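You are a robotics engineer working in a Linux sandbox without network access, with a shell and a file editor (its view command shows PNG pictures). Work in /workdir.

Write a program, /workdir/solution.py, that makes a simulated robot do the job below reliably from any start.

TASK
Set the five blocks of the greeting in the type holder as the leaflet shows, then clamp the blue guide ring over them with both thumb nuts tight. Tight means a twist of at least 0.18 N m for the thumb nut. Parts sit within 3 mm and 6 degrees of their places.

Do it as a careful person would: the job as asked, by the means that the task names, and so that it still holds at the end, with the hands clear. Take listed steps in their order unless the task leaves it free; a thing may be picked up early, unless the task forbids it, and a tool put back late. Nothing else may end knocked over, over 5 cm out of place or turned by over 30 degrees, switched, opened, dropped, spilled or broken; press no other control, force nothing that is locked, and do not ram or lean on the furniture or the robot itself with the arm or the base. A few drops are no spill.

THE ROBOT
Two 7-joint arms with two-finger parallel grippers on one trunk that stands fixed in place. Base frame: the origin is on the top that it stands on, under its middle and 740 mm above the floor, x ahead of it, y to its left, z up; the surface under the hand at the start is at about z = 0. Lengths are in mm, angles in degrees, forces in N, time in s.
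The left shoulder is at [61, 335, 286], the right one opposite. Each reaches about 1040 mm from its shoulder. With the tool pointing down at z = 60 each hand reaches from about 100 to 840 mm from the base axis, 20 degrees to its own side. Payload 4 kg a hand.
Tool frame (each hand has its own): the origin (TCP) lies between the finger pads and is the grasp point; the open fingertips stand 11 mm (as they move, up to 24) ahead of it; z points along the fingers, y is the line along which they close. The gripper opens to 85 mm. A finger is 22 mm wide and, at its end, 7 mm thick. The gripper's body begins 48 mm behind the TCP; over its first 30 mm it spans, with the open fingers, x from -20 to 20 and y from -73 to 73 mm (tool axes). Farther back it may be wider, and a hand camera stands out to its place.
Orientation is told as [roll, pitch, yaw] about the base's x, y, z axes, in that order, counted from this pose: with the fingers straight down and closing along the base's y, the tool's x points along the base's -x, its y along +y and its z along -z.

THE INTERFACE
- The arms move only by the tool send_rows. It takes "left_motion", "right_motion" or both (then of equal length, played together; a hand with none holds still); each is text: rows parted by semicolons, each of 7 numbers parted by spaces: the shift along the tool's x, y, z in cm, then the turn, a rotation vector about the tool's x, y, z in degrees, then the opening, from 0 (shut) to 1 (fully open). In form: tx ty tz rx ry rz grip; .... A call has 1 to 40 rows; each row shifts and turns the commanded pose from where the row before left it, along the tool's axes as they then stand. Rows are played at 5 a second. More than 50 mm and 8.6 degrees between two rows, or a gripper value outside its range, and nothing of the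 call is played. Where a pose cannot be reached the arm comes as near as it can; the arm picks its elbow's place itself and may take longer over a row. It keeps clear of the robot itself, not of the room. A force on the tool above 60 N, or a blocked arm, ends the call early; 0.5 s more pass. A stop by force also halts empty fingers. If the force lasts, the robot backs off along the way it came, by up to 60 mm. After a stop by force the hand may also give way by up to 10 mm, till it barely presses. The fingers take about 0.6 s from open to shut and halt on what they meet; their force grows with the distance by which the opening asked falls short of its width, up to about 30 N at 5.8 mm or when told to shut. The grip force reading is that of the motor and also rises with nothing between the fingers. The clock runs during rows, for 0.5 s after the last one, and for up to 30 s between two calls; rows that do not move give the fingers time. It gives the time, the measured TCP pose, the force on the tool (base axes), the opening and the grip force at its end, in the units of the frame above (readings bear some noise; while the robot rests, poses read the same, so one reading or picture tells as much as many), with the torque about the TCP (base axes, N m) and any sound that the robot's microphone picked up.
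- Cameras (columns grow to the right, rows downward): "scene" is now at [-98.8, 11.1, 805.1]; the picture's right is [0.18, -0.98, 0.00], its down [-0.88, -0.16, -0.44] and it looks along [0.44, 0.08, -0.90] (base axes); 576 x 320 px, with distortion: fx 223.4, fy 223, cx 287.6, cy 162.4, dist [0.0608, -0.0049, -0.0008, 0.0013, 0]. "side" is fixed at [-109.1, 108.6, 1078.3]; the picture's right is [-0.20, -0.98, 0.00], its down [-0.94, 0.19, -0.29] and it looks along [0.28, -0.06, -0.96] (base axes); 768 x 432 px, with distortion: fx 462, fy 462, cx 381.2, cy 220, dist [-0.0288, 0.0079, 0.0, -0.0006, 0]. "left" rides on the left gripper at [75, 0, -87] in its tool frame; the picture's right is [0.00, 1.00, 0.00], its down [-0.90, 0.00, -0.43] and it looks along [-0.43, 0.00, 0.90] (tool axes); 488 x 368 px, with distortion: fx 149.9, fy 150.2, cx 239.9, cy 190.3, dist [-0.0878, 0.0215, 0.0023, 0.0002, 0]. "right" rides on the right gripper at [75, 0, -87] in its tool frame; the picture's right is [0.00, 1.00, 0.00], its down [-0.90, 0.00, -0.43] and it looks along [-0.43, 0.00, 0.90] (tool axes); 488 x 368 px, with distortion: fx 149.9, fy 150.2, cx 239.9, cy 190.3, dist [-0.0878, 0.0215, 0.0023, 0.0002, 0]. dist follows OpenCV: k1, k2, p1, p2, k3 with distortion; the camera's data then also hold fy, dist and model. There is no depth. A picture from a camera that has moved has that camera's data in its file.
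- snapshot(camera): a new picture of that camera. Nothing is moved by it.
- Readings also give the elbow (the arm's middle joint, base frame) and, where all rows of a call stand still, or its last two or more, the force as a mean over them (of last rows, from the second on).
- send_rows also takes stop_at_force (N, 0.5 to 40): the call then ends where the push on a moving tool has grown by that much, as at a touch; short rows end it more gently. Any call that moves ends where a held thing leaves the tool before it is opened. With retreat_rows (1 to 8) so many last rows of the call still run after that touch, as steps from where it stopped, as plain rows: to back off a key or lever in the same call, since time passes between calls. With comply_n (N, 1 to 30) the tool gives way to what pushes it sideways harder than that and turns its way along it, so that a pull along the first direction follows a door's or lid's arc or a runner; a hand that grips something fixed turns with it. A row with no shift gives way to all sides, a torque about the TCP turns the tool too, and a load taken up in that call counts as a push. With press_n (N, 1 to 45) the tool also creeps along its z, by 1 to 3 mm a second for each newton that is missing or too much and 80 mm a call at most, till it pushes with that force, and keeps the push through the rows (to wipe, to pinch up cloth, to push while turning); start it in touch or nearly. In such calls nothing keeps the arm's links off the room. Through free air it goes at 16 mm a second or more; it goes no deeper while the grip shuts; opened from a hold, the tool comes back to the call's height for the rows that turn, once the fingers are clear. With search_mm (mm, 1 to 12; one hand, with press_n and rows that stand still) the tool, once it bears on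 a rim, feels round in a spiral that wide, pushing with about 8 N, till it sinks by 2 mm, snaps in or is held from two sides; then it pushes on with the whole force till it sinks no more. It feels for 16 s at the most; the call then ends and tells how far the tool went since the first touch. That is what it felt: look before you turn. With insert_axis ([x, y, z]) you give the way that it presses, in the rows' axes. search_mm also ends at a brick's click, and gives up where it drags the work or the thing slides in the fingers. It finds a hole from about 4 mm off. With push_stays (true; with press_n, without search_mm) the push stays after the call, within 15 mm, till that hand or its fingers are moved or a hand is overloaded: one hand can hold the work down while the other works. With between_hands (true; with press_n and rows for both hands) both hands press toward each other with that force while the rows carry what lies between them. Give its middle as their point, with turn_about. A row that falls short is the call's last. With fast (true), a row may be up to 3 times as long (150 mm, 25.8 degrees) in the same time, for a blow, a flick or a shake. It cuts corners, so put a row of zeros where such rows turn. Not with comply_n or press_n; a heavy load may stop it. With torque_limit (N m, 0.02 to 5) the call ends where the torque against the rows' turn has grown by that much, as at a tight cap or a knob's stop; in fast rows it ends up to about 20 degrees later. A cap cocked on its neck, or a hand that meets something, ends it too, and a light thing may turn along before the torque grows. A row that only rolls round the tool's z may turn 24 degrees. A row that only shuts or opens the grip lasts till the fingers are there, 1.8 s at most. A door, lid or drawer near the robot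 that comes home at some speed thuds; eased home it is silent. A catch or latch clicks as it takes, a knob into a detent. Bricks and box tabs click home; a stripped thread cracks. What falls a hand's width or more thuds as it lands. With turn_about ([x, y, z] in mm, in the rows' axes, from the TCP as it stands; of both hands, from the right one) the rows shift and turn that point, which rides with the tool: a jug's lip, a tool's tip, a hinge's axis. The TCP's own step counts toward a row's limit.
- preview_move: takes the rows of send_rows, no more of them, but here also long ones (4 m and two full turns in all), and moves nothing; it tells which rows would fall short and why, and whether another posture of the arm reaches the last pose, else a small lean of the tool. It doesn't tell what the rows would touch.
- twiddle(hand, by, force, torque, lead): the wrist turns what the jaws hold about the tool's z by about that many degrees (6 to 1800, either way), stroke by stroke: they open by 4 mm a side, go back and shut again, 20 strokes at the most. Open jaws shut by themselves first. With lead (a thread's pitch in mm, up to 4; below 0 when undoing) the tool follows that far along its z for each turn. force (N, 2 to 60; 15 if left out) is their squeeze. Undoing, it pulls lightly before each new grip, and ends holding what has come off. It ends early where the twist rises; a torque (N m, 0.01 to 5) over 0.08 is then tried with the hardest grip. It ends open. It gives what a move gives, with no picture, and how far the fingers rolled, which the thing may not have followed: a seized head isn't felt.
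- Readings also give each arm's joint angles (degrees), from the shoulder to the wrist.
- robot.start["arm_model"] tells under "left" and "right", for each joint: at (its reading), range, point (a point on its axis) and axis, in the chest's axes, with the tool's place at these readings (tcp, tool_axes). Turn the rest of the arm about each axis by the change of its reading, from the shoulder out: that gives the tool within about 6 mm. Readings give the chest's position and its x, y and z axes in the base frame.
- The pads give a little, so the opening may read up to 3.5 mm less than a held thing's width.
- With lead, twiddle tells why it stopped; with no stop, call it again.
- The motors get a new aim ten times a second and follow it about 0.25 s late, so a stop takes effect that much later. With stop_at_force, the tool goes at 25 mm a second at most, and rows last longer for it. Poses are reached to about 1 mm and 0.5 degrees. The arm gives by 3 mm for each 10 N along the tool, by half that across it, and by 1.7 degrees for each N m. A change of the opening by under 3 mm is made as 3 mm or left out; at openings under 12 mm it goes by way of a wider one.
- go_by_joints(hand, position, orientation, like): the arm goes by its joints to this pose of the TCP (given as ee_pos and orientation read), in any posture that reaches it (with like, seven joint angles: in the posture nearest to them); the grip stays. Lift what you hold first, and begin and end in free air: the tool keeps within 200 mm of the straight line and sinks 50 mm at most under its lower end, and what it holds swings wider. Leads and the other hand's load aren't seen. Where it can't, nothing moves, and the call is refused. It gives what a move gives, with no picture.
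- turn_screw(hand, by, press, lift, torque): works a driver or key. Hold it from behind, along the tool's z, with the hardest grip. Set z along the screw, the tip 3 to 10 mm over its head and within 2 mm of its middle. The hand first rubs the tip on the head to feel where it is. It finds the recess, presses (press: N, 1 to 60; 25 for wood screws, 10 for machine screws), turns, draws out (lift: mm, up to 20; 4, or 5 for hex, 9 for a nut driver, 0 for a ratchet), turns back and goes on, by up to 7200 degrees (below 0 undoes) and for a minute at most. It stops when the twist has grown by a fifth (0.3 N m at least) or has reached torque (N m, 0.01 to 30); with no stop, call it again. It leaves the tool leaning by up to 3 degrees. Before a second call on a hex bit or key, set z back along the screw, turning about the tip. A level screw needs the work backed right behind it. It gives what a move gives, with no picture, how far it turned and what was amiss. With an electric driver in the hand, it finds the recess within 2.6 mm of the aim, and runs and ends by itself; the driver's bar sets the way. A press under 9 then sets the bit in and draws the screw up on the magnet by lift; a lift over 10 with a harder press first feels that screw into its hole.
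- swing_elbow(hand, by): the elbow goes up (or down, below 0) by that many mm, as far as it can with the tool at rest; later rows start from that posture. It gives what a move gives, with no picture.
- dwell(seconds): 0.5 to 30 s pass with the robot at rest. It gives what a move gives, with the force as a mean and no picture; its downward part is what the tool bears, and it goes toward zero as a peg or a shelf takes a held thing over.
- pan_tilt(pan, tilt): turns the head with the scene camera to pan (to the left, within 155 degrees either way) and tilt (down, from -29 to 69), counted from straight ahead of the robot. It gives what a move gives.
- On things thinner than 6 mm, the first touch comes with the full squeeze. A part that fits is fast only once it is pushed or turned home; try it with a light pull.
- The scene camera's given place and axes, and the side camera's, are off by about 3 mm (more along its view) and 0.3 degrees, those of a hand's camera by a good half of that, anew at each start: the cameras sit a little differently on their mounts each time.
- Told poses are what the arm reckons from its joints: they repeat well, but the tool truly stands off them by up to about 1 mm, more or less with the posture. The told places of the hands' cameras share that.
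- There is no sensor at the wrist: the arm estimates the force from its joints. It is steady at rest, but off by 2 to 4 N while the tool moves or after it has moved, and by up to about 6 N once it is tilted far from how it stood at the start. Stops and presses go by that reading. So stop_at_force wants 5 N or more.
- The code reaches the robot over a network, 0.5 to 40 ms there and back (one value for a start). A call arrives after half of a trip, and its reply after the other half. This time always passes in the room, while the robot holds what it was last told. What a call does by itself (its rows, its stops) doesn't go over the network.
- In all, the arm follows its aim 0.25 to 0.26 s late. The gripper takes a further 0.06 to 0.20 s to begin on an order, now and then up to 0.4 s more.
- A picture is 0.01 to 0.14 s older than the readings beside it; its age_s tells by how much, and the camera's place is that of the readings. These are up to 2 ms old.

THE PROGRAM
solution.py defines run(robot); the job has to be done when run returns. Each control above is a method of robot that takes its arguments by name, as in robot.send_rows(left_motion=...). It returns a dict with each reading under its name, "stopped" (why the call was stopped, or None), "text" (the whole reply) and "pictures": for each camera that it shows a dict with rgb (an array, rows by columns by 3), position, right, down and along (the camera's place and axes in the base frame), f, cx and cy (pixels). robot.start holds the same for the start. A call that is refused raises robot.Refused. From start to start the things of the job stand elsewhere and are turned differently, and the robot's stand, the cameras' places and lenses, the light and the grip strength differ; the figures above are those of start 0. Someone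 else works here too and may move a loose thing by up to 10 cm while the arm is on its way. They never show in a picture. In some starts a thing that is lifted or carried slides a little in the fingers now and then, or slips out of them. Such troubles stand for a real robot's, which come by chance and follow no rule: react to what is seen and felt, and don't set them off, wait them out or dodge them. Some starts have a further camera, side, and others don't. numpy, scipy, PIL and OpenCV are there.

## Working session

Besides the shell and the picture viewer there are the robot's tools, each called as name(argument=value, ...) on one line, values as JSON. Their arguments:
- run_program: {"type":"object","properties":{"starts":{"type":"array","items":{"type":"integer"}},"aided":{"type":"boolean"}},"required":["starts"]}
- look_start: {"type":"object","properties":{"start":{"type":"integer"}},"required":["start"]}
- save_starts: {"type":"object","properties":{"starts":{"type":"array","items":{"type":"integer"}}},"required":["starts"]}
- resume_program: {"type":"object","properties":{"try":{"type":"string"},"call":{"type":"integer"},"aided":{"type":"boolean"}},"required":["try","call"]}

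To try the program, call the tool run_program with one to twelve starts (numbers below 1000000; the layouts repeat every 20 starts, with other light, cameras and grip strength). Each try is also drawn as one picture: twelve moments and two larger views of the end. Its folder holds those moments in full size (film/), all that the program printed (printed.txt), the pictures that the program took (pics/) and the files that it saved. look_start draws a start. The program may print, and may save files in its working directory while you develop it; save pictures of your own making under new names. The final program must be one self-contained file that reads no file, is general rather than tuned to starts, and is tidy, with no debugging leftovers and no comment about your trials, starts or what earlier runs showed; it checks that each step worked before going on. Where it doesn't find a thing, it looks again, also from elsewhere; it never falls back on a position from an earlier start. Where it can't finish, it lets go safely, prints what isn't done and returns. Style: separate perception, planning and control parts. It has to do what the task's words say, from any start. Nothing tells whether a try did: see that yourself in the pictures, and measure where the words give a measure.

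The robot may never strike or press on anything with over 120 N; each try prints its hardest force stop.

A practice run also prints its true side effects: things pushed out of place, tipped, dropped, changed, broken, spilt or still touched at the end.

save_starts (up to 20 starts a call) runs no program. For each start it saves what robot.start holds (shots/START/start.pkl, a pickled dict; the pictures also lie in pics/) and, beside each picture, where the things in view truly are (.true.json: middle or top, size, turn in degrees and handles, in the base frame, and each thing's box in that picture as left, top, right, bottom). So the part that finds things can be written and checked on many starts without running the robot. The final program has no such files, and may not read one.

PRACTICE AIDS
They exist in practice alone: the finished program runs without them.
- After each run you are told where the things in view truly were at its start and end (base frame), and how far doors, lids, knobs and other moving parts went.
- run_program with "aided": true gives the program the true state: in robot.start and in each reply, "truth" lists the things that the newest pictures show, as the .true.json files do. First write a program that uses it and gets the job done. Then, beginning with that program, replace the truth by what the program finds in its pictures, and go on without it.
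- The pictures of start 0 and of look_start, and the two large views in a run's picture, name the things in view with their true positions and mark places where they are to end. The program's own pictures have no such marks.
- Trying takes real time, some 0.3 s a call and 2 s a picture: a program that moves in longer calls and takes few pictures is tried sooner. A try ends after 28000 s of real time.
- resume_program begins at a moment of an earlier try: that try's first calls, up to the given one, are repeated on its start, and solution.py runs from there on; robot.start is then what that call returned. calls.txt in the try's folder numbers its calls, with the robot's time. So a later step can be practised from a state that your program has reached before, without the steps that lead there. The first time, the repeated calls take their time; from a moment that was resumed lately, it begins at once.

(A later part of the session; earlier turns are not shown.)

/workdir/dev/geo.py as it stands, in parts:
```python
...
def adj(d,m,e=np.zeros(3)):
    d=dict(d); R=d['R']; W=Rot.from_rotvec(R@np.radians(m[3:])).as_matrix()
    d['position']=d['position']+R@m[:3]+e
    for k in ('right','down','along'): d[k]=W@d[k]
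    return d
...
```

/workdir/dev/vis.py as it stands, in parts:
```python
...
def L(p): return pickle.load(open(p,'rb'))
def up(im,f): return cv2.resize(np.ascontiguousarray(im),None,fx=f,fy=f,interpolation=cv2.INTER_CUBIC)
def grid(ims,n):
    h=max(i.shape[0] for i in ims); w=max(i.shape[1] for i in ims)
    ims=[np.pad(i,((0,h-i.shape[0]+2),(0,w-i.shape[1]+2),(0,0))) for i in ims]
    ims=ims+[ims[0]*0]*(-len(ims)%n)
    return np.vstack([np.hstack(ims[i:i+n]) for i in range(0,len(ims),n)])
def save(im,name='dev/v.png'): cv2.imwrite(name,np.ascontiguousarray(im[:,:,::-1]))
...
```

```bash
cd /workdir; mkdir -p src; cat > src/a_base.py <<'E'
"""Set a greeting in a type holder, lay the guide ring over it and screw down both thumb nuts.

The file has four parts: what is known of the things and the robot, perception, planning and
control. Lengths are in mm, angles in degrees, forces in N; places are in the base frame.
"""
import itertools
from dataclasses import dataclass, field

import cv2
import numpy as np
from scipy import ndimage
from scipy.optimize import least_squares
from scipy.spatial.transform import Rotation
from scipy.special import ndtr

# ======================================================================================
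# The things and the robot
# ======================================================================================

PLATE = (156.0, 92.0)           # the holder's plate; its long side is the holder's x
PLATE_TOP = 14.0
POCKET_FLOOR = 6.0
STUD_X, STUD_TOP = 60.0, 44.0
COLLAR_RADIUS, COLLAR_TOP = 12.0, 24.0

BLOCK_WIDTH, BLOCK_HEIGHT = 14.0, 23.0
BLOCK_LENGTH = {"a": 18.0, "have": 36.0, "heart": 23.0, "day": 31.0, "lovely": 54.0}

RING_OUTER, RING_INNER, RING_THICK = 45.0, 35.0, 6.0
TAB_END, TAB_WIDTH, HOLE_RADIUS = 74.0, 28.0, 3.2
REST_TOP = 12.0

NUT_RADIUS, NUT_HEIGHT = 13.0, 15.0

ARM_AXIS = {"left": np.array([60.0, 330.0]), "right": np.array([60.0, -330.0])}
SHOULDER_Z, WRIST_TO_TCP = 286.0, 309.5
FULL_OPENING = 85.0
CAMERA_AT = np.array([75.0, 0.0, -87.0])
TOOL_DOWN = np.diag([-1.0, 1.0, -1.0])
UP = np.array([0.0, 0.0, 1.0])


def wrap(angle, period=360.0):
    return (angle + period / 2) % period - period / 2


def heading(angle):
    return np.array([np.cos(np.radians(angle)), np.sin(np.radians(angle)), 0.0])


def bearing(vector):
    return float(np.degrees(np.arctan2(vector[1], vector[0])))


def turn(vector):
    """Rotation matrix of a rotation vector."""
    return cv2.Rodrigues(np.radians(np.asarray(vector, float)))[0]


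def turn_vector(matrix):
    return Rotation.from_matrix(matrix).as_rotvec(degrees=True)


def apart(a, b):
    """Distance of two points as seen from above."""
    return float(np.hypot(a[0] - b[0], a[1] - b[1]))


class Pose:
    """A rigid placement: origin p, and axes as the columns of R."""

    def __init__(self, p=(0.0, 0.0, 0.0), R=None):
        self.p = np.array(p, float)
        self.R = np.eye(3) if R is None else np.array(R, float)

    @staticmethod
    def level(p, yaw):
        return Pose(p, turn(UP * yaw))

    @staticmethod
    def tool(p, yaw, lean=(0.0, 0.0, 0.0)):
        """A tool that points down, then leans by a level rotation vector."""
        return Pose(p, turn(lean) @ turn(UP * yaw) @ TOOL_DOWN)

    def __matmul__(self, other):
        return Pose(self.p + self.R @ other.p, self.R @ other.R)

    def __call__(self, points):
        return np.asarray(points, float) @ self.R.T + self.p

    def inverse(self):
        return Pose(-self.R.T @ self.p, self.R.T)

    def shifted(self, by):
        return Pose(self.p + by, self.R)

    def nudged(self, step):
        """Shifted by step[:3] and turned about the own origin by step[3:], in the parent's axes."""
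        return Pose(self.p + step[:3], turn(step[3:]) @ self.R)

    def step_to(self, other):
        return np.r_[other.p - self.p, turn_vector(other.R @ self.R.T)]

    @property
    def yaw(self):
        return bearing(self.R[:, 0])

    @property
    def tilt(self):
        return float(np.degrees(np.arccos(np.clip(self.R[2, 2], -1, 1))))

    def yaw_and_lean(self):
        """The arguments that Pose.tool makes this orientation from."""
        axis = np.cross(-UP, self.R[:, 2])
        size = np.linalg.norm(axis)
        lean = axis / max(size, 1e-9) * np.degrees(np.arctan2(size, -self.R[2, 2]))
        return bearing((turn(-lean) @ self.R @ TOOL_DOWN)[:, 0]), lean


def finger_reach(opening):
    """How far the fingertips stand ahead of the TCP."""
    return -32.6 + np.sqrt(57.0 ** 2 - (opening / 2 - 5.8) ** 2)


E
cat > src/b_view.py <<'E'
# ======================================================================================
# Perception: pictures, and fitting the edges of a known shape to them
# ======================================================================================

class View:
    """A picture with its camera. For a hand's camera it also holds the tool's pose."""

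    def __init__(self, picture, tool=None, opening=None):
        self.rgb = np.asarray(picture["rgb"], np.float32)
        self.told = Pose(picture["position"], np.array([picture[k] for k in ("right", "down", "along")]).T)
        self.camera = self.told
        self.focal = np.array([picture["f"], picture.get("fy", picture["f"])], float)
        self.middle = np.array([picture["cx"], picture["cy"]], float)
        self.dist = np.array(picture.get("dist", np.zeros(5)), float)
        self.tool, self.opening = tool, opening

    def remount(self, mount):
        """Apply a correction of the camera's place on the hand (shift and turn in the tool's axes)."""
        self.camera = self.told.nudged(np.r_[self.tool.R @ mount[:3], self.tool.R @ mount[3:]])
        return self

    def project(self, points):
        q = (np.asarray(points, float) - self.camera.p) @ self.camera.R
        depth = np.maximum(q[..., 2], 1e-3)
        x, y = np.clip(q[..., 0] / depth, -4, 4), np.clip(q[..., 1] / depth, -4, 4)
        k1, k2, p1, p2, k3 = self.dist
        r = x * x + y * y
        gain = 1 + r * (k1 + r * (k2 + r * k3))
        bent = [x * gain + 2 * p1 * x * y + p2 * (r + 2 * x * x), y * gain + p1 * (r + 2 * y * y) + 2 * p2 * x * y]
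        return np.stack(bent, -1) * self.focal + self.middle

    def rays(self, pixels):
        pixels = np.asarray(pixels, float)
        flat = ((pixels - self.middle) / self.focal).reshape(-1, 1, 2)
        xy = cv2.undistortPointsIter(flat, np.eye(3), self.dist, None, None, (cv2.TERM_CRITERIA_COUNT, 20, 0))
        xy = xy.reshape(pixels.shape)
        return np.concatenate([xy, np.ones_like(xy[..., :1])], -1) @ self.camera.R.T

    def on_level(self, pixels, z):
        rays = self.rays(pixels)
        return self.camera.p + rays * ((z - self.camera.p[2]) / np.minimum(rays[..., 2:], -1e-6))

    def sample(self, pixels):
        pixels = np.asarray(pixels, np.float32)
        return cv2.remap(self.rgb, pixels[..., 0], pixels[..., 1], cv2.INTER_CUBIC, borderMode=cv2.BORDER_REPLICATE)

    def within(self, pixels, border=2):
        size = np.array(self.rgb.shape[1::-1]) - 1
        return np.all((pixels >= border) & (pixels <= size - border), -1)

    def sees(self, points, margin=2.0):
        """Which points lie in the picture and are not hidden by the camera's own gripper."""
        points = np.asarray(points, float)
        seen = self.within(self.project(points))
        if self.tool is not None:
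            seen &= ~self.behind_gripper(points, margin)
        return seen

    def behind_gripper(self, points, margin):
        to_tool = self.tool.inverse()
        eye, local = to_tool(self.camera.p), to_tool(points)
        hidden = np.zeros(local.shape[:-1], bool)
        for low, high in gripper_boxes(self.opening):
            hidden |= crosses_box(eye, local, low - margin, high + margin)
        return hidden


def gripper_boxes(opening):
    """Boxes in the tool's frame that hold the fingers, their links and the gripper's body."""
    half, tip = opening / 2, finger_reach(opening)
    boxes = [([-38, -45, -150], [38, 45, -72]), ([-20, -40, -72], [20, 40, -46])]
    for low, high in (([-11, half, tip - 38], [11, half + 7.5, tip]),
                      ([-14, half + 1, tip - 52], [14, half + 30, tip - 36]),
                      ([-20, min(half, 12), -80], [20, max(half + 31, 52), tip - 48])):
        boxes += [(low, high), ([low[0], -high[1], low[2]], [high[0], -low[1], high[2]])]
    return [(np.array(low, float), np.array(high, float)) for low, high in boxes]


def crosses_box(eye, points, low, high):
    """Whether the lines from the eye to the points pass through an axis-parallel box."""
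    way = points - eye
    way = np.where(np.abs(way) < 1e-9, 1e-9, way)
    a, b = (low - eye) / way, (high - eye) / way
    enter, leave = np.minimum(a, b).max(-1), np.maximum(a, b).min(-1)
    return (enter < leave) & (enter < 1) & (leave > 0)


@dataclass
class Edges:
    """Points on a shape's level edges with their outward normals, and the mix of red, green and
    blue that is higher inside the edge than outside."""
    points: np.ndarray
    normals: np.ndarray
    mix: np.ndarray

    @staticmethod
    def line(a, b, normal, mix, spacing=3.0):
        count = max(2, int(np.linalg.norm(np.subtract(b, a)) / spacing) + 1)
        return Edges(np.linspace(a, b, count), np.tile(np.array(normal, float), (count, 1)), np.tile(mix, (count, 1)))

    @staticmethod
    def circle(centre, radius, mix, spacing=2.5):
        """A negative radius makes a hole."""
        count = max(12, int(2 * np.pi * abs(radius) / spacing))
        out = np.array([heading(a) for a in np.arange(count) * 360.0 / count])
        return Edges(centre + abs(radius) * out, np.sign(radius) * out, np.tile(mix, (count, 1)))

    @staticmethod
    def rectangle(length, width, z, mix, corner, spacing=3.0):
        a, b = length / 2, width / 2
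        sides = []
        for s in (1, -1):
            sides.append(Edges.line((corner - a, s * b, z), (a - corner, s * b, z), (0, s, 0), mix, spacing))
            sides.append(Edges.line((s * a, corner - b, z), (s * a, b - corner, z), (s, 0, 0), mix, spacing))
        return Edges.join(sides)

    @staticmethod
    def join(parts):
        return Edges(*(np.vstack([getattr(e, k) for e in parts]) for k in ("points", "normals", "mix")))

    def only(self, keep):
        return Edges(self.points[keep], self.normals[keep], self.mix[keep])

    def facing(self, eye):
        """Tangent of the angle at which the eye looks onto the wall under each edge point."""
        sight = eye - self.points
        return (sight * self.normals).sum(1) / np.maximum(sight[:, 2], 1.0)


@dataclass
class EdgeHits:
    """Where the points of a shape's edges were found in a view."""
    view: View
    points: np.ndarray
    pixels: np.ndarray
    normals: np.ndarray
    weights: np.ndarray
    sought: int

    def misses(self, pose):
        return ((self.view.project(pose(self.points)) - self.pixels) * self.normals).sum(1)


def find_edges(view, shape, pose, reach):
    """Search up to `reach` pixels across each visible edge point for the strongest fitting step."""
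    edges = shape(pose.inverse()(view.camera.p))
    edges = edges.only(view.sees(pose(edges.points)))
    if len(edges.points) == 0:
        return EdgeHits(view, edges.points, np.zeros((0, 2)), np.zeros((0, 2)), np.zeros(0), 0)
    at = view.project(pose(edges.points))
    along = view.project(pose(edges.points + 0.1 * np.cross(UP, edges.normals))) - at
    along /= np.linalg.norm(along, axis=1, keepdims=True) + 1e-12
    across = along[:, ::-1] * [1, -1]
    outward = view.project(pose(edges.points + 0.1 * edges.normals)) - at
    across *= np.sign((across * outward).sum(1, keepdims=True))
    step, pad = 0.25, 8
    offsets = np.arange(-round(reach / step) - pad, round(reach / step) + pad + 1) * step
    line = at[:, None] + across[:, None] * offsets[:, None]
    colour = np.mean([view.sample(line + k * along[:, None]) for k in (-1, 0, 1)], 0)
    profile = np.einsum("nkc,nc->nk", colour, edges.mix)
    fall = -ndimage.gaussian_filter1d(profile, 0.55 / step, axis=1, order=1)[:, pad:-pad] / step
    offsets = offsets[pad:-pad]
    peak = np.argmax(fall * (1 - 0.4 * (offsets / reach) ** 2), 1)
    rows = np.arange(len(peak))
    for _ in range(3):
        peak = np.clip(peak, 1, len(offsets) - 2)
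        before, here, after = (fall[rows, peak + k] for k in (-1, 0, 1))
        peak = peak + (after > here) - (before > here)
    peak = np.clip(peak, 1, len(offsets) - 2)
    before, here, after = (fall[rows, peak + k] for k in (-1, 0, 1))
    good = (here >= before) & (here >= after) & (here > 2.5)
    offset = offsets[peak] + step * 0.5 * (after - before) / np.maximum(2 * here - before - after, 1e-6)
    pixels = at + across * offset[:, None]
    return EdgeHits(view, edges.points[good], pixels[good], across[good], np.minimum(here[good] / 8, 1), len(at))


def solve(residuals, size, steps=4):
    """Robust Gauss-Newton from zero. `residuals` gives (data, prior) in units of their scatter."""
    x = np.zeros(size)
    for _ in range(steps):
        data, prior = residuals(x)
        now = np.r_[data, prior]
        slopes = np.array([np.r_[residuals(x + 0.01 * e)] - now for e in np.eye(size)]).T / 0.01
        weight = np.r_[1 / np.sqrt(1 + (data / 1.5) ** 2), np.ones(len(prior))]
        x = x - np.linalg.lstsq(slopes * weight[:, None], now * weight, rcond=None)[0]
    return x


ON_TABLE = np.array([30.0, 30.0, 0.3, 0.05, 0.05, 30.0])     # how freely a fit may shift and turn a thing
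EDGE_SCATTER = 0.3                                            # pixels


@dataclass
class Fit:
    pose: Pose
    share: float        # of the visible edge points, those that lie where the pose puts them
    count: int


def fit_edges(views, shape, pose, freedom=ON_TABLE, reaches=(6, 3, 1.5, 1.5)):
    start = pose
    for reach in reaches:
        hits = [find_edges(view, shape, pose, reach) for view in views]
        scatter = max(EDGE_SCATTER, reach / 5)

        def residuals(x):
            moved = pose.nudged(x)
            return np.concatenate([h.misses(moved) * h.weights for h in hits]) / scatter, start.step_to(moved) / freedom

        pose = pose.nudged(solve(residuals, 6))
    close = sum(int((np.abs(h.misses(pose)) < 0.7).sum()) for h in hits)
    return Fit(pose, close / max(1, sum(h.sought for h in hits)), close)


def fit_mount(views, shape, pose):
    """Find how the camera really sits on the hand, from views of one thing with the hand turned differently."""
    mount, start = np.zeros(6), pose
    freedom = np.array([30.0, 30.0, 0.3, 0.05, 0.05, 30.0])
    mount_freedom = np.array([2.0, 2.0, 2.0, 0.15, 0.15, 0.05])
    for reach in (6, 3, 1.5, 1.5):
        hits = [find_edges(view.remount(mount), shape, pose, reach) for view in views]
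        scatter = max(EDGE_SCATTER, reach / 5)

        def residuals(x):
            moved = pose.nudged(x[:6])
            for view in views:
                view.remount(mount + x[6:])
            return (np.concatenate([h.misses(moved) * h.weights for h in hits]) / scatter,
                    np.r_[start.step_to(moved) / freedom, (mount + x[6:]) / mount_freedom])

        x = solve(residuals, 12)
        pose, mount = pose.nudged(x[:6]), mount + x[6:]
    for view in views:
        view.remount(mount)
    return mount, fit_edges(views, shape, pose, reaches=(1.5,))


NOT_TEAL = np.array([1.0, -0.8, -0.2])
BRIGHT = np.array([0.34, 0.33, 0.33])
BLUE = np.array([-0.3, -0.7, 1.0])
WOOD = np.array([1.0, 0.0, -0.8])
BRASS = np.array([0.7, 0.3, -1.0])


def holder_shape(eye):
    rim = Edges.rectangle(*PLATE, PLATE_TOP, NOT_TEAL, 9.0)
    rim = rim.only(rim.facing(eye) < 0.02)
    parts = []
    for s in (1, -1):
        collar = np.array([s * STUD_X, 0.0, COLLAR_TOP])
        over = rim.points + (eye - rim.points) * (COLLAR_TOP - PLATE_TOP) / (eye[2] - PLATE_TOP)
        rim = rim.only(np.linalg.norm(over - collar, axis=1) > COLLAR_RADIUS + 3)
        parts.append(Edges.circle(collar, COLLAR_RADIUS, BRIGHT, 2.0))
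    return Edges.join([rim] + parts)


def ring_shape(eye):
    """The ring's origin is in its upper face."""
    outer = Edges.circle(np.zeros(3), RING_OUTER, BLUE)
    parts = [outer.only(np.abs(outer.points[:, 1]) > TAB_WIDTH / 2 + 3), Edges.circle(np.zeros(3), -RING_INNER, BLUE)]
    for s in (1, -1):
        parts.append(Edges.line((s * TAB_END, -8, 0), (s * TAB_END, 8, 0), (s, 0, 0), BLUE, 2.0))
        for y in (TAB_WIDTH / 2, -TAB_WIDTH / 2):
            parts.append(Edges.line((s * 47, y, 0), (s * 68, y, 0), (0, np.sign(y), 0), BLUE, 2.0))
    edges = Edges.join(parts)
    holes = [Edges.circle(np.array([s * STUD_X, 0.0, 0.0]), -HOLE_RADIUS, BLUE, 1.3) for s in (1, -1)]
    return Edges.join([edges.only(edges.facing(eye) < 0.02)] + holes)


E
cat > src/e_arm.py <<'E'
# ======================================================================================
# Control: one arm
# ======================================================================================

def azimuth(side, p):
    return bearing(p[:2] - ARM_AXIS[side])


def wrist_turn(side, p, yaw):
    """Roughly the last joint's angle: zero with the camera on the side away from the arm's foot."""
    return wrap(yaw + 180.0 - azimuth(side, p))


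class Arm:
    """Moves one hand and keeps track of the pose that it is told (aim) and has (pose)."""

    def __init__(self, robot, side):
        self.robot, self.side = robot, side
        self.mount = np.zeros(6)
        self.read(robot.start)
        self.aim = self.pose
        self.asked_opening = min(self.opening, FULL_OPENING)
        picture = View(robot.start["pictures"][side])
        self.camera_to_tool = picture.told.inverse() @ self.pose

    def read(self, reply):
        self.reply = reply
        angles = reply[self.side + "_orientation"]
        self.pose = Pose(reply[self.side + "_ee_pos"], Rotation.from_euler("xyz", angles, degrees=True).as_matrix() @ TOOL_DOWN)
        self.opening = float(reply[self.side + "_grip_width"])
        self.force = np.array(reply[self.side + "_wrist_force"], float)
        self.joints = np.array(reply[self.side + "_joint angles"], float)
        self.stopped = reply["stopped"]

    def look(self):
        picture = self.robot.snapshot(camera=self.side)["pictures"][self.side]
        view = View(picture, opening=self.opening)
        view.tool = view.told @ self.camera_to_tool
        return view.remount(self.mount)

    def follow(self, poses, rest=0, **options):
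        """Go through the poses, one row each. Tells whether the last was reached without a stop."""
        poses = list(poses) + [poses[-1]] * rest
        for first in range(0, len(poses), 40):
            rows, begin = [], self.aim
            for pose in poses[first:first + 40]:
                step = self.aim.inverse() @ pose
                rows.append(" ".join(f"{v:.4f}" for v in (*step.p / 10, *turn_vector(step.R), self.asked_opening / FULL_OPENING)))
                self.aim = pose
            self.read(self.robot.send_rows(**{self.side + "_motion": ";".join(rows)}, **options))
            miss = self.aim.step_to(self.pose)
            if self.stopped and "on the row's line" in self.stopped and apart(begin.p, self.aim.p) < 0.01:
                self.aim = self.aim.shifted(UP * miss[2])
                return False
            if self.stopped or np.linalg.norm(miss[:3]) > 6 or np.linalg.norm(miss[3:]) > 3:
                self.aim = self.pose
                return False
        return True

    def line(self, goal, step=30.0, angle=7.0, **options):
        way = self.aim.step_to(goal)
        count = max(1, int(np.ceil(max(np.linalg.norm(way[:3]) / step, np.linalg.norm(way[3:]) / angle))))
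        return self.follow([self.aim.nudged(way * (i + 1) / count) for i in range(count)], **options)

    def shift(self, by, step=30.0, **options):
        return self.line(self.aim.shifted(by), step, **options)

    def grip(self, opening, rest=1):
        self.asked_opening = float(np.clip(opening, 0, FULL_OPENING))
        self.follow([self.aim], rest=rest)

    def wrist_now(self):
        """The wrist turn of the aim, counted on from the last joint's real angle."""
        joint = self.joints[6] * (1 if self.side == "right" else -1)
        return joint + wrap(wrist_turn(self.side, self.aim.p, self.aim.yaw_and_lean()[0]) - joint)

    def swing(self, goal, **options):
        return self.follow(swing_path(self.side, self.aim, goal, self.wrist_now()), **options)


def swing_path(side, start, goal, wrist=None, step=35.0, angle=7.5):
    """Poses along an arc round the arm's foot on which the wrist never passes its stop."""
    ends = []
    for pose in (start, goal):
        yaw, lean = pose.yaw_and_lean()
        ends.append(np.r_[apart(pose.p, ARM_AXIS[side]), azimuth(side, pose.p), pose.p[2], wrist_turn(side, pose.p, yaw), lean])
    if wrist is not None:
        ends[0][3] = wrist
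    change = ends[1] - ends[0]
    length = np.linalg.norm([change[0], change[2], np.radians(change[1]) * max(ends[0][0], ends[1][0])])
    turning = max(abs(change[1] + change[3]) + np.linalg.norm(change[4:]), abs(change[1]), abs(change[3]))
    count = max(1, int(np.ceil(max(length / step, turning / angle))))
    poses = []
    for radius, angle_there, z, wrist_there, *lean in np.linspace(*ends, count + 1)[1:]:
        place = np.r_[ARM_AXIS[side], z] + radius * heading(angle_there)
        poses.append(Pose.tool(place, wrist_there + angle_there - 180.0, lean))
    return poses


E
cat > dev/dbg.py <<'E'
import pickle
np.set_printoptions(suppress=True, linewidth=200, precision=2)
def show(a, tag=''):
    r = a.reply; e = a.aim.step_to(a.pose)
    print('%-8s' % tag, a.pose.p.round(1), 'err', e.round(1), 'F', a.force, 'w', a.opening, r[a.side+'_gripper_force'], 'q', a.joints[[2,6]], (a.stopped or '')[:90], r['t'])
def keep(v, name):
    d = dict(v.__dict__); d['rgb'] = d['rgb'].astype(np.uint8)
    for k in ('told', 'camera', 'tool'):
        if d[k] is not None: d[k] = (d[k].p, d[k].R)
    pickle.dump(d, open(name+'.pkl', 'wb')); return v
def load(name):
    d = pickle.load(open(name, 'rb')); v = View.__new__(View); d['rgb'] = d['rgb'].astype(np.float32)
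    for k in ('told', 'camera', 'tool'):
        if d[k] is not None: d[k] = Pose(*d[k])
    v.__dict__.update(d); return v
def true(r, name):
    t = [t for t in r['truth'] if t['name'].startswith({'a': 'shortest'}.get(name, name))]
    return [Pose.level(x['centre'], x['yaw']) for x in t]
def ps(P): return '%s yaw %.2f tilt %.2f' % (P.p.round(2), P.yaw, P.tilt)
E
cat > dev/exp3.py <<'E'
def top_shape(L):
    return lambda eye: Edges.rectangle(L, 14, 11.5, WOOD, 2.0, 1.5)
def near_yaw(a, p, yaw, period=180):
    return min((yaw + k*period for k in range(int(360/period))), key=lambda y: abs(wrist_turn(a.side, p, y)))
def over(a, p, yaw, z, back=75):
    a.swing(Pose.tool(np.r_[p[:2], z] + heading(yaw)*back, yaw), rest=2)
def settle(a, goal, tol=0.2, n=8):
    for i in range(n):
        e = a.pose.step_to(goal)
        if np.abs(e[:2]).max() < tol and abs(e[5]) < 0.2 and abs(e[2]) < 0.6: break
        a.follow([a.aim.nudged(e*0.7)], rest=1); print('   settle', a.pose.step_to(goal).round(1))
def run(robot):
    S = robot.start
    a, b = Arm(robot, 'left'), Arm(robot, 'right')
    b.shift(UP*100); b.swing(Pose.tool([330, -380, 420], -100)); show(b, 'park')
    H = true(S, 'type holder')[0]; H.p[2] = 0
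    views = []
    for k, phi in enumerate((110, 40, -40, -110)):
        yaw = phi + azimuth('left', H.p) - 180
        over(a, H.p, yaw, 75 if k else 150, 35)
        if not k: over(a, H.p, yaw, 75, 35)
        show(a, 'cal'); views.append(keep(a.look(), 'cal%d' % k))
    a.mount, fit = fit_mount(views, holder_shape, H); H = fit.pose
    print('mount', a.mount, ps(H), fit.share, fit.count)
    for v in views: f = fit_edges([v], holder_shape, H); print(ps(f.pose), f.share)
    P = np.array([370., 230, 0]); yaw = near_yaw(a, P, 0)
    over(a, P, yaw, 75, 0)
    for w in (0, 14, 26, 40, 54, 70, 85):
        a.grip(w); a.line(Pose.tool(P+UP*(finger_reach(w)+5), yaw)); a.shift(-UP*10, 1, stop_at_force=5); show(a, 'w%d' % w); print('   model', finger_reach(a.opening))
        a.shift(UP*20); keep(a.look(), 'w%d' % w)
    B = true(S, 'lovely')[0]; B.p[2] = 11.5
    a.swing(Pose.tool([330, 150, 80], near_yaw(a, [330,150], 0)))
    for nm in ('day',):
        B = true(S, nm)[0]; B.p[2] = 11.5; L = BLOCK_LENGTH[nm]
        yaw = near_yaw(a, B.p, B.yaw)
        over(a, B.p, yaw, 60, 40); v = keep(a.look(), nm+'_top'); f = fit_edges([v], top_shape(L), B); B = f.pose; print(nm, ps(B), f.share)
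        yaw = near_yaw(a, B.p, B.yaw)
        a.grip(30); over(a, B.p, yaw, 60, 0); g = Pose.tool(np.r_[B.p[:2], 11+finger_reach(14)], yaw)
        a.line(g, rest=1); show(a, 'down'); settle(a, g); keep(a.look(), nm+'_pre'); a.grip(0, 3); show(a, 'shut'); keep(a.look(), nm+'_shut')
        hold = a.pose.inverse() @ B; print('hold', ps(hold))
        a.shift(UP*45, rest=2); show(a, 'up'); keep(a.look(), nm+'_up')
        T = [H @ Pose.level([0, 0, POCKET_FLOOR+11.5], k) @ hold.inverse() for k in (0, 180)]
        T = min(T, key=lambda t: abs(wrist_turn('left', t.p, t.yaw_and_lean()[0])))
        a.swing(T.shifted(UP*40)); a.line(T.shifted(UP*10), rest=1); settle(a, T.shifted(UP*10)); keep(a.look(), nm+'_hover')
        a.shift(-UP*14, 1, stop_at_force=5); show(a, 'floor'); print('   dz', a.pose.p[2]-T.p[2]); keep(a.look(), nm+'_floor')
        a.shift(UP*2); C = a.aim
        for ax, free in ((0, (54-L)/2), (1, 14)):
            for s in (1, -1):
                d = H.R[:, ax]*s
                a.line(C.shifted(d*(free-1.2)), 4)
                for i in range(9):
                    a.shift(d*0.4, rest=2)
                    print('   ax', ax, s, 'cmd %.2f' % ((a.aim.p-T.p)@d-free), 'meas %.2f' % ((a.pose.p-T.p)@d-free), 'F %.1f' % (a.force@d))
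                v = keep(a.look(), 'wall%d%d' % (ax, s)); f = fit_edges([v], holder_shape, H); print('   holder', H.step_to(f.pose), f.share)
                a.line(C, 4)
E
cat > build.sh <<'E'
#!/bin/bash
# usage: build.sh [experiment file]
if [ -n "$1" ]; then cat src/[a-y]_*.py dev/dbg.py "$@" > solution.py; else cat src/[a-z]_*.py > solution.py; fi
cat src/[a-y]_*.py dev/dbg.py > dev/sol.py
python3 -m py_compile solution.py
E
chmod +x build.sh; ./build.sh dev/exp3.py
```

```text
(no output)
```

run_program(starts=[0], aided=true)

```text
start 0: the program ran to its end; ended at 142 s after 128 calls; force stops 0; side effects: ty day is still touched; picture: runs/005_start0/film.png
truly, at the start (base frame, mm): type holder middle [253.0, 108.0, 22.0], turned -79.0 degrees; have type block middle [85.0, 12.0, 12.0], turned 116.0 degrees; shortest type block middle [102.0, 133.0, 12.0], turned 146.0 degrees; day type block middle [405.0, 109.0, 12.0], turned 158.0 degrees; heart type block middle [263.0, 259.0, 12.0], turned -33.0 degrees; lovely type block middle [202.0, 253.0, 12.0], turned -97.0 degrees; guide ring middle [267.0, -141.0, 15.0], turned -101.0 degrees; thumb nut middle [391.0, 19.0, 8.0], turned -101.0 degrees; thumb nut middle [425.0, -51.0, 8.0], turned -15.0 degrees; leaflet middle [572.0, -16.0, 133.0], turned -89.0 degrees; ring rest middle [267.0, -141.0, 6.0], turned -101.0 degrees
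truly, at the end (base frame, mm): type holder middle [253.0, 108.0, 22.0], turned -79.0 degrees; have type block middle [85.0, 12.0, 12.0], turned 116.0 degrees; shortest type block middle [102.0, 133.0, 12.0], turned 146.0 degrees; day type block middle [253.0, 110.0, 19.0], turned 102.0 degrees; heart type block middle [263.0, 259.0, 12.0], turned -33.0 degrees; lovely type block middle [202.0, 253.0, 12.0], turned -97.0 degrees; guide ring middle [267.0, -141.0, 15.0], turned -101.0 degrees; thumb nut middle [391.0, 19.0, 8.0], turned -101.0 degrees; thumb nut middle [425.0, -51.0, 8.0], turned -15.0 degrees; ring rest middle [267.0, -141.0, 6.0], turned -101.0 degrees; leaflet middle [572.0, -16.0, 133.0], turned -89.0 degrees
]
   settle [0.3 0.1 0.1 0.  0.  0.1]
   settle [ 0.2  0.1  0.1  0.   0.  -0. ]
shut     [407.1 107.2  35.3] err [-0.7  0.3 -0.   0.1 -0.1  0.1] F [ 0.4  1.1 -0.7] w 14.0 29.3 q [ -8.7 -21.4]  75.3
hold [ 0.19 -0.14 23.84] yaw -179.97 tilt 180.00
up       [407.  107.1  80.5] err [-0.8  0.2  0.2  0.1 -0.1  0.1] F [ 0.2  0.2 -2. ] w 14.0 29.6 q [-10.3 -20.1]  76.6
   settle [ 0.3 -0.2 -0.2 -0.  -0.   0.3]
   settle [ 0.3  0.7 -0.1 -0.1 -0.1 -0.2]
   settle [-0.5 -0.6  0.2 -0.  -0.  -0.2]
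   settle [-0.   0.5 -0.   0.5  0.1  0.3]
   settle [ 0.1  0.6  0.1 -0.  -0.  -0.2]
   settle [ 0.2 -0.5  0.4 -0.   0.1  0.3]
   settle [-0.   0.2  0.6 -0.  -0.  -0.2]
   settle [-0.   0.3 -0.3 -0.  -0.  -0.2]
floor    [253.3 108.2  41.1] err [-0.2  0.5  0.   0.   0.1  0.3] F [0.9 0.4 1.3] w 14.0 29.9 q [-17.7  -0.6] stopped in row 14 (left hand): the force on the tool changed by as much as was asked; the  90.2
   dz -0.28815661343057997
   ax 0 1 cmd -0.85 meas -1.05 F -1.2
   ax 0 1 cmd -0.45 meas -0.93 F -1.2
   ax 0 1 cmd -0.05 meas -0.93 F -1.2
   ax 0 1 cmd 0.35 meas -0.05 F -1.6
   ax 0 1 cmd 0.75 meas -0.03 F -1.7
   ax 0 1 cmd 1.15 meas 1.17 F -2.0
   ax 0 1 cmd 1.55 meas 1.19 F -2.1
   ax 0 1 cmd 1.95 meas 1.19 F -1.9
   ax 0 1 cmd 2.35 meas 2.15 F -1.2
   holder [-0.46 -0.01  0.2  -0.01 -0.01 -0.19] 1.0
   ax 0 -1 cmd -0.75 meas -1.69 F -3.8
   ax 0 -1 cmd -0.35 meas -1.69 F -3.9
   ax 0 -1 cmd 0.05 meas -1.61 F -5.6
   ax 0 -1 cmd 0.45 meas -1.63 F -5.5
   ax 0 -1 cmd 0.85 meas -1.56 F -5.6
   ax 0 -1 cmd 1.25 meas -1.30 F -7.3
   ax 0 -1 cmd 1.65 meas -1.32 F -7.1
   ax 0 -1 cmd 2.05 meas -1.11 F -8.4
   ax 0 -1 cmd 2.45 meas -1.11 F -8.5
   holder [-0.39 -0.07  0.33 -0.02 -0.02 -0.08] 1.0
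   ax 1 1 cmd -0.39 meas -1.29 F -0.4
   ax 1 1 cmd 0.01 meas -0.39 F -0.3
   ax 1 1 cmd 0.41 meas -0.39 F -0.3
   ax 1 1 cmd 0.81 meas 0.53 F -0.3
   ax 1 1 cmd 1.21 meas 0.55 F -0.1
   ax 1 1 cmd 1.61 meas 0.55 F -0.2
   ax 1 1 cmd 2.01 meas 0.77 F -2.7
   ax 1 1 cmd 2.41 meas 0.77 F -2.6
   ax 1 1 cmd 2.81 meas 0.77 F -3.1
   holder [-0.3   0.01  0.46 -0.01 -0.02 -0.05] 1.0
   ax 1 -1 cmd -1.21 meas -1.25 F -1.2
   ax 1 -1 cmd -0.81 meas -0.21 F -2.0
   ax 1 -1 cmd -0.41 meas -0.21 F -1.9
   ax 1 -1 cmd -0.01 meas 0.32 F -3.6
   ax 1 -1 cmd 0.39 meas 0.32 F -4.2
   ax 1 -1 cmd 0.79 meas 0.20 F -4.2
   ax 1 -1 cmd 1.19 meas 0.20 F -5.0
   ax 1 -1 cmd 1.59 meas 0.32 F -6.3
   ax 1 -1 cmd 1.99 meas 0.32 F -6.4
   holder [-0.57  0.14  0.27 -0.   -0.02 -0.03] 0.9918032786885246
```

```bash
cd /workdir; cut -c1-150 runs/005_start0/printed.txt | head -40; python3 -c "
import sys; sys.path.insert(0,'dev')
from vis import *
ims=[up(L(f'runs/005_start0/{n}.pkl')['rgb'][140:270,180:300],4) for n in ['day_top','day_pre','day_shut','day_up','day_hover','wall01','wall0-1','wall11']]
save(grid(ims,4))
"
```

```text
park     [ 330.1 -380.4  419.9] err [ 0.1 -0.4 -0.1  0.2 -0.2 -0. ] F [ 1.5 -0.1 -1. ] w 85.3 0.0 q [16.5 88.5]  4.8
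cal      [236.2  77.7  75.9] err [0.2 0.3 0.9 0.  0.  0.1] F [ 0.4 -0.1  0. ] w 85.3 0.0 q [  10.9 -105.2]  11.0
cal      [218.3 113.4  75.6] err [-0.1 -0.1  0.6  0.1 -0.2 -0. ] F [ 1.9  0.6 -1.5] w 85.3 0.2 q [ -8.3 -54.2]  13.9
cal      [252.3 143.2  76.3] err [-0.1  0.2  1.3  0.1 -0.2  0.1] F [ 0.   0.5 -1.5] w 85.3 0.1 q [-31.2  11.7]  17.3
cal      [285.3 121.2  75.6] err [-0.4  0.7  0.6 -0.1  0.2 -0. ] F [-0.1  0.6 -1.1] w 85.3 0.1 q [-50.8  67.4]  20.2
mount [-0.1   1.01  1.15  0.02 -0.09  0.  ] [253.25 107.47   0.05] yaw -78.43 tilt 0.08 0.9783132530120482 812
[253.1  107.3   -0.14] yaw -78.42 tilt 0.11 0.9663461538461539
[253.4  107.53   0.1 ] yaw -78.47 tilt 0.06 0.9656862745098039
[253.28 107.42   0.11] yaw -78.46 tilt 0.08 1.0
[253.2  107.63   0.13] yaw -78.41 tilt 0.06 0.9807692307692307
w0       [369.5 230.4  23.9] err [-0.5  0.4  0.  -0.1  0.1  0.2] F [0.3 0.8 0.6] w 0.0 23.2 q [ -4.7 -26.4] stopped in row 9 (left hand): the force on
   model 24.104144469341918
w14      [369.3 230.3  24.5] err [-0.7  0.3  0.  -0.1 -0.   0.2] F [0.7 0.6 0.7] w 14.0 0.0 q [ -4.6 -26.3] stopped in row 8 (left hand): the force on
   model 24.38736702112144
w26      [370.  230.5  23.9] err [ 0.   0.5  0.  -0.1 -0.   0.2] F [1.5 0.6 1.8] w 26.0 0.0 q [ -4.5 -26.2] stopped in row 8 (left hand): the force on
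   model 23.943434632148055
w40      [370.  230.3  22.5] err [ 0.   0.3  0.  -0.1 -0.   0.3] F [0.6 0.7 0.9] w 40.0 0.0 q [ -4.3 -26.2] stopped in row 8 (left hand): the force on
   model 22.602898474627217
w54      [370.4 229.7  20.3] err [ 0.4 -0.3  0.  -0.1 -0.1 -0.2] F [1.7 0.4 0.5] w 54.0 0.0 q [ -4.2 -25.9] stopped in row 8 (left hand): the force on
   model 20.310868448741225
w70      [369.8 230.6  16.3] err [-0.2  0.6  0.  -0.1 -0.1 -0.2] F [0.5 0.  0.5] w 70.0 0.1 q [ -3.8 -25.8] stopped in row 8 (left hand): the force on
   model 16.35263016427207
w85      [370.2 230.3  10.9] err [ 0.2  0.3  0.  -0.1 -0.2 -0.2] F [ 1.  -0.3  1.6] w 85.3 0.4 q [ -3.4 -25.9] stopped in row 8 (left hand): the force
   model 10.886520900159397
day [407.33 107.26  11.46] yaw 158.67 tilt 0.00 0.8653846153846154
down     [406.9 108.1  35.3] err [-0.4  0.8 -0.1  0.1 -0.   0. ] F [-0.4  0.5  0.9] w 30.0 0.0 q [ -8.7 -21.4]  66.5
   settle [ 0.2  0.4 -0.   0.   0.   0.1]
   settle [ 0.2  0.3 -0.   0.   0.   0.1]
   settle [-0.8  0.1 -0.   0.   0.   0.1]
   settle [ 0.4  0.4  0.3 -0.1  0.   0.1]
   settle [0.3 0.4 0.2 0.  0.  0.1]
   settle [-0.6 -1.1 -0.7  0.   0.  -0.5]
   settle [0.3 0.1 0.1 0.  0.  0.1]
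   settle [ 0.2  0.1  0.1  0.   0.  -0. ]
shut     [407.1 107.2  35.3] err [-0.7  0.3 -0.   0.1 -0.1  0.1] F [ 0.4  1.1 -0.7] w 14.0 29.3 q [ -8.7 -21.4]  75.3
hold [ 0.19 -0.14 23.84] yaw -179.97 tilt 180.00
up       [407.  107.1  80.5] err [-0.8  0.2  0.2  0.1 -0.1  0.1] F [ 0.2  0.2 -2. ] w 14.0 29.6 q [-10.3 -20.1]  76.6
   settle [ 0.3 -0.2 -0.2 -0.  -0.   0.3]
   settle [ 0.3  0.7 -0.1 -0.1 -0.1 -0.2]
   settle [-0.5 -0.6  0.2 -0.  -0.  -0.2]
```

View /workdir/dev/v.png

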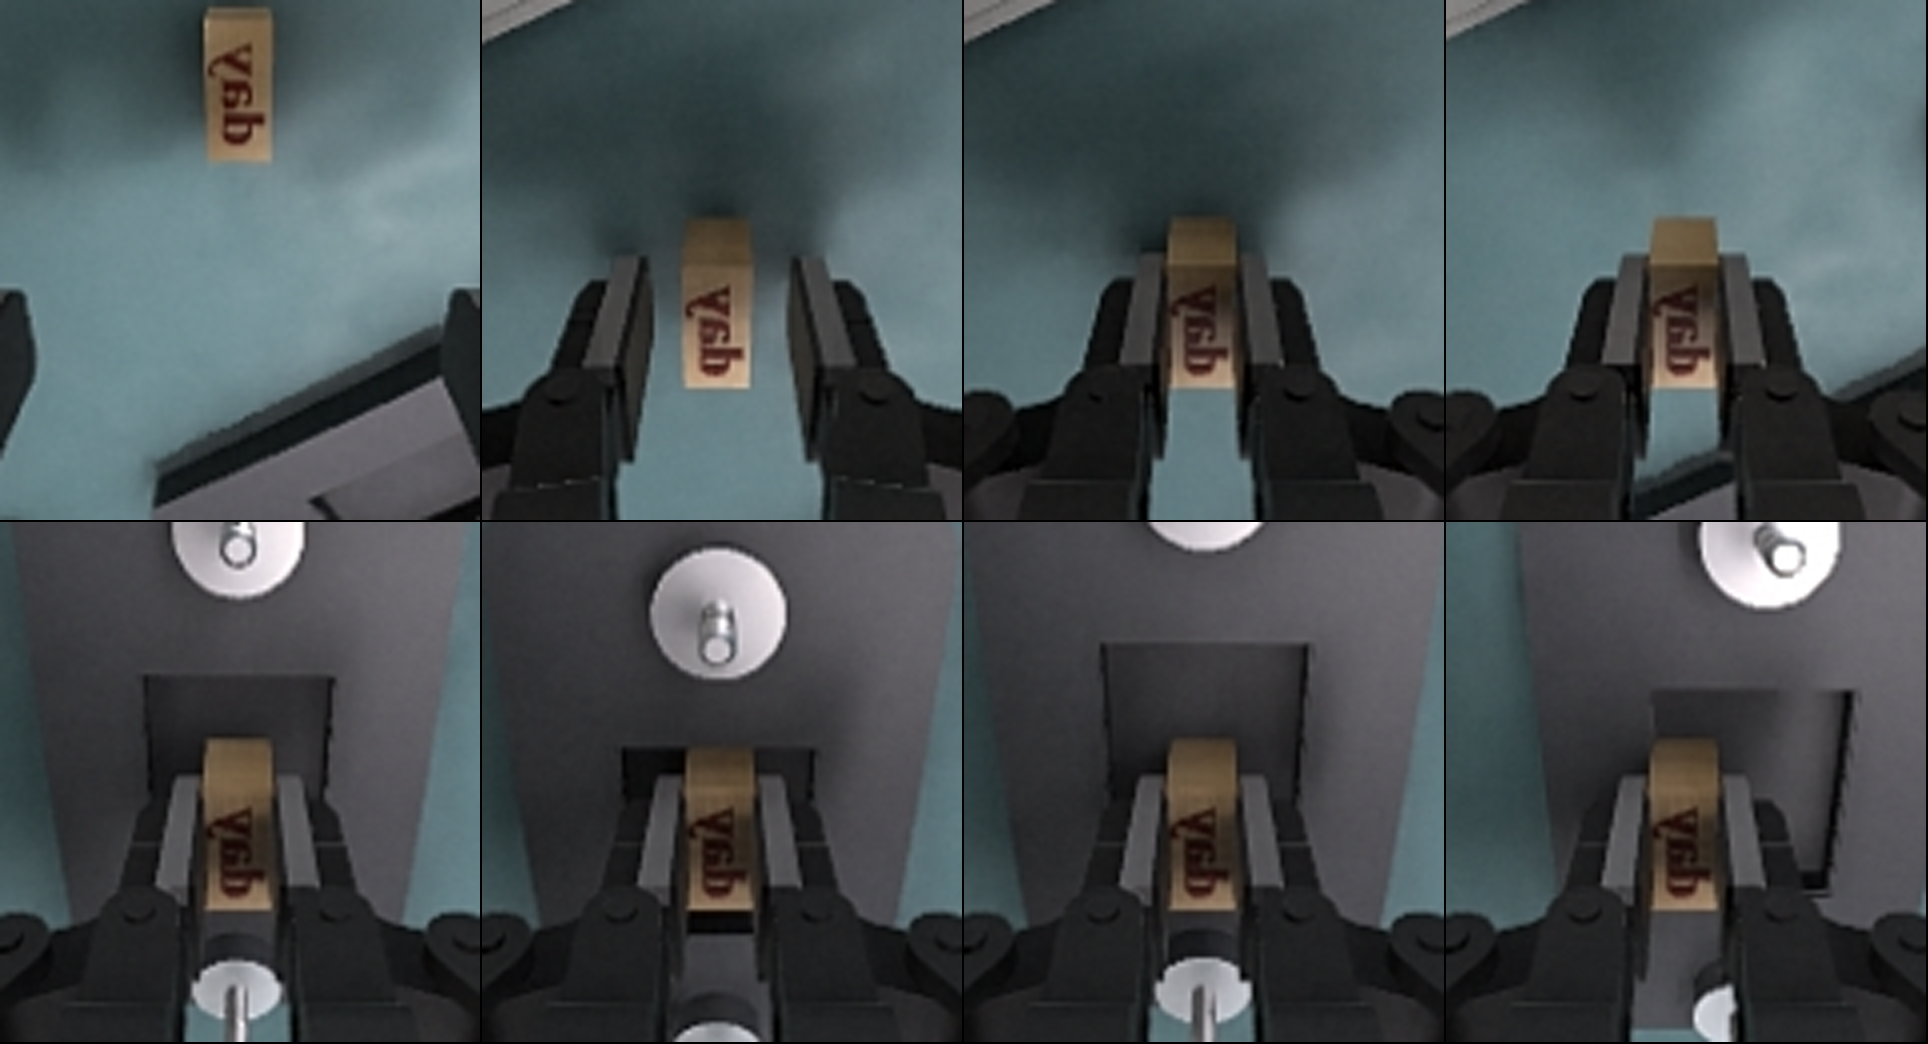

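```bash
cd /workdir; cat > dev/t1.py <<'E'
from sol import *
from vis import save, up, grid
v=load('runs/005_start0/day_top.pkl')
print(ps(v.tool), v.camera.p)
sh=lambda eye: Edges.rectangle(31, 14, 11.5, WOOD, 2.0, 1.5)
ims=[]
for B in (Pose.level([405,109,11.5],158),Pose.level([407.3,107.3,11.5],158.7)):
    for r in ((6,3,1.5,1.5),(2,1.5)):
        f=fit_edges([v],sh,B,reaches=r); print(ps(f.pose),f.share)
    im=up(v.rgb[130:190,220:260].astype(np.uint8),10).copy()
    for u in v.project(B(sh(0).points)): cv2.circle(im,tuple(((u-[220,130]+.5)*10).astype(int).tolist()),2,(255,0,0),-1)
    ims.append(im)
save(grid(ims,2))
E
python3 dev/t1.py
cat > dev/exp4.py <<'E'
def run(robot):
    a, b = Arm(robot, 'left'), Arm(robot, 'right')
    b.shift(UP*100); b.swing(Pose.tool([330, -380, 420], -100))
    rng = np.random.default_rng(0)
    for P, yaw in (([253,108,70], -229), ([600,400,70], -150)):
        G = Pose.tool(P, yaw); a.swing(G.shifted(UP*40)); a.line(G, rest=2); show(a)
        for name, up, rows, lat in (('4mm 1row', 4, 1, .6), ('2mm 1row', 2, 1, .6), ('4mm 4rows', 4, 4, .6), ('8mm 2rows', 8, 2, .6), ('same', 4, 1, 0), ('joints', 0, 0, .6)):
            E = []; D = []
            for i in range(12):
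                d = np.r_[rng.uniform(-1, 1, 2)*lat, 0, 0, 0, rng.uniform(-1, 1)*lat]
                g = G.nudged(d)
                if name == 'joints':
                    try:
                        a.read(robot.go_by_joints(hand='left', position=g.p.tolist(), orientation=[0, 0, float(wrap(yaw+d[5]))], like=a.joints.tolist())); a.aim = g
                    except robot.Refused as e: print(e); break
                else:
                    a.follow([g.shifted(UP*up)]*2 + [g.shifted(UP*up*(1-(k+1)/rows)) for k in range(rows)], rest=1)
                E.append(g.step_to(a.pose)); D.append(d)
            if E: print('%-10s' % name, 'mean', np.mean(E, 0), 'sd', np.std(E, 0), a.reply['t'])
            if name == '4mm 1row': print(np.c_[np.array(D)[:, [0,1,5]], np.array(E)[:, [0,1,2,5]]])
E
./build.sh dev/exp4.py
```

```text
[367.12 123.47  59.89] yaw -21.83 tilt 180.00 [436.23  94.61 146.55]
[407.33 107.26  11.46] yaw 158.67 tilt 0.00 0.8653846153846154
[405.32 108.04  11.32] yaw 158.72 tilt 0.00 1.0
[407.33 107.26  11.46] yaw 158.69 tilt 0.00 0.8653846153846154
[407.33 107.26  11.46] yaw 158.70 tilt 0.00 0.8653846153846154
```

run_program(starts=[0], aided=true)

```text
start 0: the program ran to its end; ended at 212 s after 150 calls; force stops 0; side effects: none; picture: runs/006_start0/film.png
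truly, at the start (base frame, mm): type holder middle [253.0, 108.0, 22.0], turned -79.0 degrees; have type block middle [85.0, 12.0, 12.0], turned 116.0 degrees; shortest type block middle [102.0, 133.0, 12.0], turned 146.0 degrees; day type block middle [405.0, 109.0, 12.0], turned 158.0 degrees; heart type block middle [263.0, 259.0, 12.0], turned -33.0 degrees; lovely type block middle [202.0, 253.0, 12.0], turned -97.0 degrees; guide ring middle [267.0, -141.0, 15.0], turned -101.0 degrees; thumb nut middle [391.0, 19.0, 8.0], turned -101.0 degrees; thumb nut middle [425.0, -51.0, 8.0], turned -15.0 degrees; leaflet middle [572.0, -16.0, 133.0], turned -89.0 degrees; ring rest middle [267.0, -141.0, 6.0], turned -101.0 degrees
truly, at the end (base frame, mm): type holder middle [253.0, 108.0, 22.0], turned -79.0 degrees; have type block middle [85.0, 12.0, 12.0], turned 116.0 degrees; shortest type block middle [102.0, 133.0, 12.0], turned 146.0 degrees; day type block middle [424.0, 180.0, 12.0], turned 143.0 degrees; heart type block middle [263.0, 259.0, 12.0], turned -33.0 degrees; lovely type block middle [202.0, 253.0, 12.0], turned -97.0 degrees; guide ring middle [267.0, -141.0, 15.0], turned -101.0 degrees; thumb nut middle [391.0, 19.0, 8.0], turned -101.0 degrees; thumb nut middle [425.0, -51.0, 8.0], turned -15.0 degrees; leaflet middle [579.0, -12.0, 133.0], turned -91.0 degrees
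         [252.3 109.   69.7] err [-0.7  1.  -0.3  0.1 -0.2 -0. ] F [ 0.9 -0.4 -0.5] w 85.3 0.0 q [-8.5 -9.8]  12.8
4mm 1row   mean [-0.33  0.51 -0.32  0.14 -0.08 -0.16] sd [0.29 0.19 0.26 0.16 0.03 0.14] 28.5
[[ 0.16 -0.28 -0.55 -0.76  0.28 -0.5   0.05]
 [-0.58  0.38  0.5  -0.62  0.22 -0.6   0.  ]
 [ 0.13  0.28  0.05 -0.13  0.62 -0.6  -0.15]
 [ 0.52  0.38 -0.6   0.08  0.92 -0.6  -0.  ]
 [ 0.43 -0.56  0.28 -0.63  0.56 -0.3  -0.38]
 [-0.39  0.44  0.05  0.09  0.46 -0.4  -0.15]
 [-0.24 -0.09 -0.57 -0.36  0.59 -0.6  -0.03]
 [-0.45  0.2   0.18 -0.35  0.5  -0.2  -0.28]
 [ 0.14 -0.14  0.6  -0.44  0.34 -0.1  -0.2 ]
 [ 0.58  0.22  0.18  0.12  0.48 -0.1  -0.28]
 [ 0.23 -0.13 -0.44 -0.53  0.73  0.2  -0.16]
 [ 0.27  0.03 -0.23 -0.47  0.37 -0.1  -0.37]]
2mm 1row   mean [-0.28  0.86 -0.23 -0.17 -0.02 -0.07] sd [0.37 0.31 0.18 0.04 0.03 0.13] 44.2
4mm 4rows  mean [-0.43  0.69 -0.36 -0.09  0.02 -0.07] sd [0.22 0.3  0.23 0.06 0.03 0.15] 67.1
8mm 2rows  mean [-0.26  0.68 -0.32  0.08  0.07 -0.08] sd [0.28 0.2  0.2  0.04 0.04 0.09] 85.2
same       mean [-0.31  0.56 -0.05  0.03  0.02  0.1 ] sd [0.12 0.24 0.32 0.04 0.03 0.  ] 101.0
joints     mean [ 0.06 -0.21 -0.01  0.05  0.04  0.03] sd [0.26 0.37 0.41 0.04 0.03 0.13] 109.7
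         [600.3 399.8  70.8] err [ 0.3 -0.2  0.8 -0.2 -0.1 -0.4] F [0.9 0.  0.6] w 85.3 0.1 q [  9.6 -15.1]  114.9
4mm 1row   mean [ 0.35 -0.56  0.64 -0.22 -0.01 -0.04] sd [0.2  0.25 0.33 0.02 0.04 0.19] 130.6
[[ 0.45 -0.03  0.5   0.25 -0.57  1.   -0.4 ]
 [ 0.32  0.5  -0.45  0.18  0.1   0.4   0.15]
 [-0.51 -0.52  0.44  0.31 -0.58  0.5  -0.34]
 [ 0.16 -0.   -0.4   0.54 -0.8   0.8   0.1 ]
 [ 0.21 -0.22  0.25  0.59 -0.58  0.9  -0.05]
 [-0.05  0.01  0.35  0.65 -0.81  0.8  -0.15]
 [-0.49  0.09 -0.36  0.39 -0.59  0.2   0.06]
 [ 0.37 -0.01  0.59  0.23 -0.49  0.8   0.11]
 [-0.38  0.56  0.36 -0.12 -0.56  0.4  -0.16]
 [-0.02  0.38  0.12  0.52 -0.38  0.4   0.08]
 [ 0.19  0.5  -0.52  0.41 -0.5   0.2   0.22]
 [ 0.4  -0.14 -0.21  0.3  -0.96  1.3  -0.09]]
2mm 1row   mean [ 0.28 -0.4   1.18 -0.26  0.04 -0.07] sd [0.31 0.26 0.2  0.02 0.04 0.2 ] 146.3
4mm 4rows  mean [ 0.37 -0.82  0.74 -0.22  0.14 -0.08] sd [0.16 0.32 0.32 0.03 0.05 0.17] 169.2
8mm 2rows  mean [ 0.15 -0.53  0.88 -0.23 -0.04 -0.14] sd [0.17 0.17 0.29 0.03 0.15 0.11] 187.3
same       mean [ 0.31 -0.64  0.5  -0.27  0.07  0.  ] sd [0.28 0.06 0.23 0.   0.   0.  ] 203.0
joints     mean [-0.01 -0.15 -0.09 -0.03  0.11  0.05] sd [0.43 0.36 0.14 0.15 0.03 0.11] 211.9
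```

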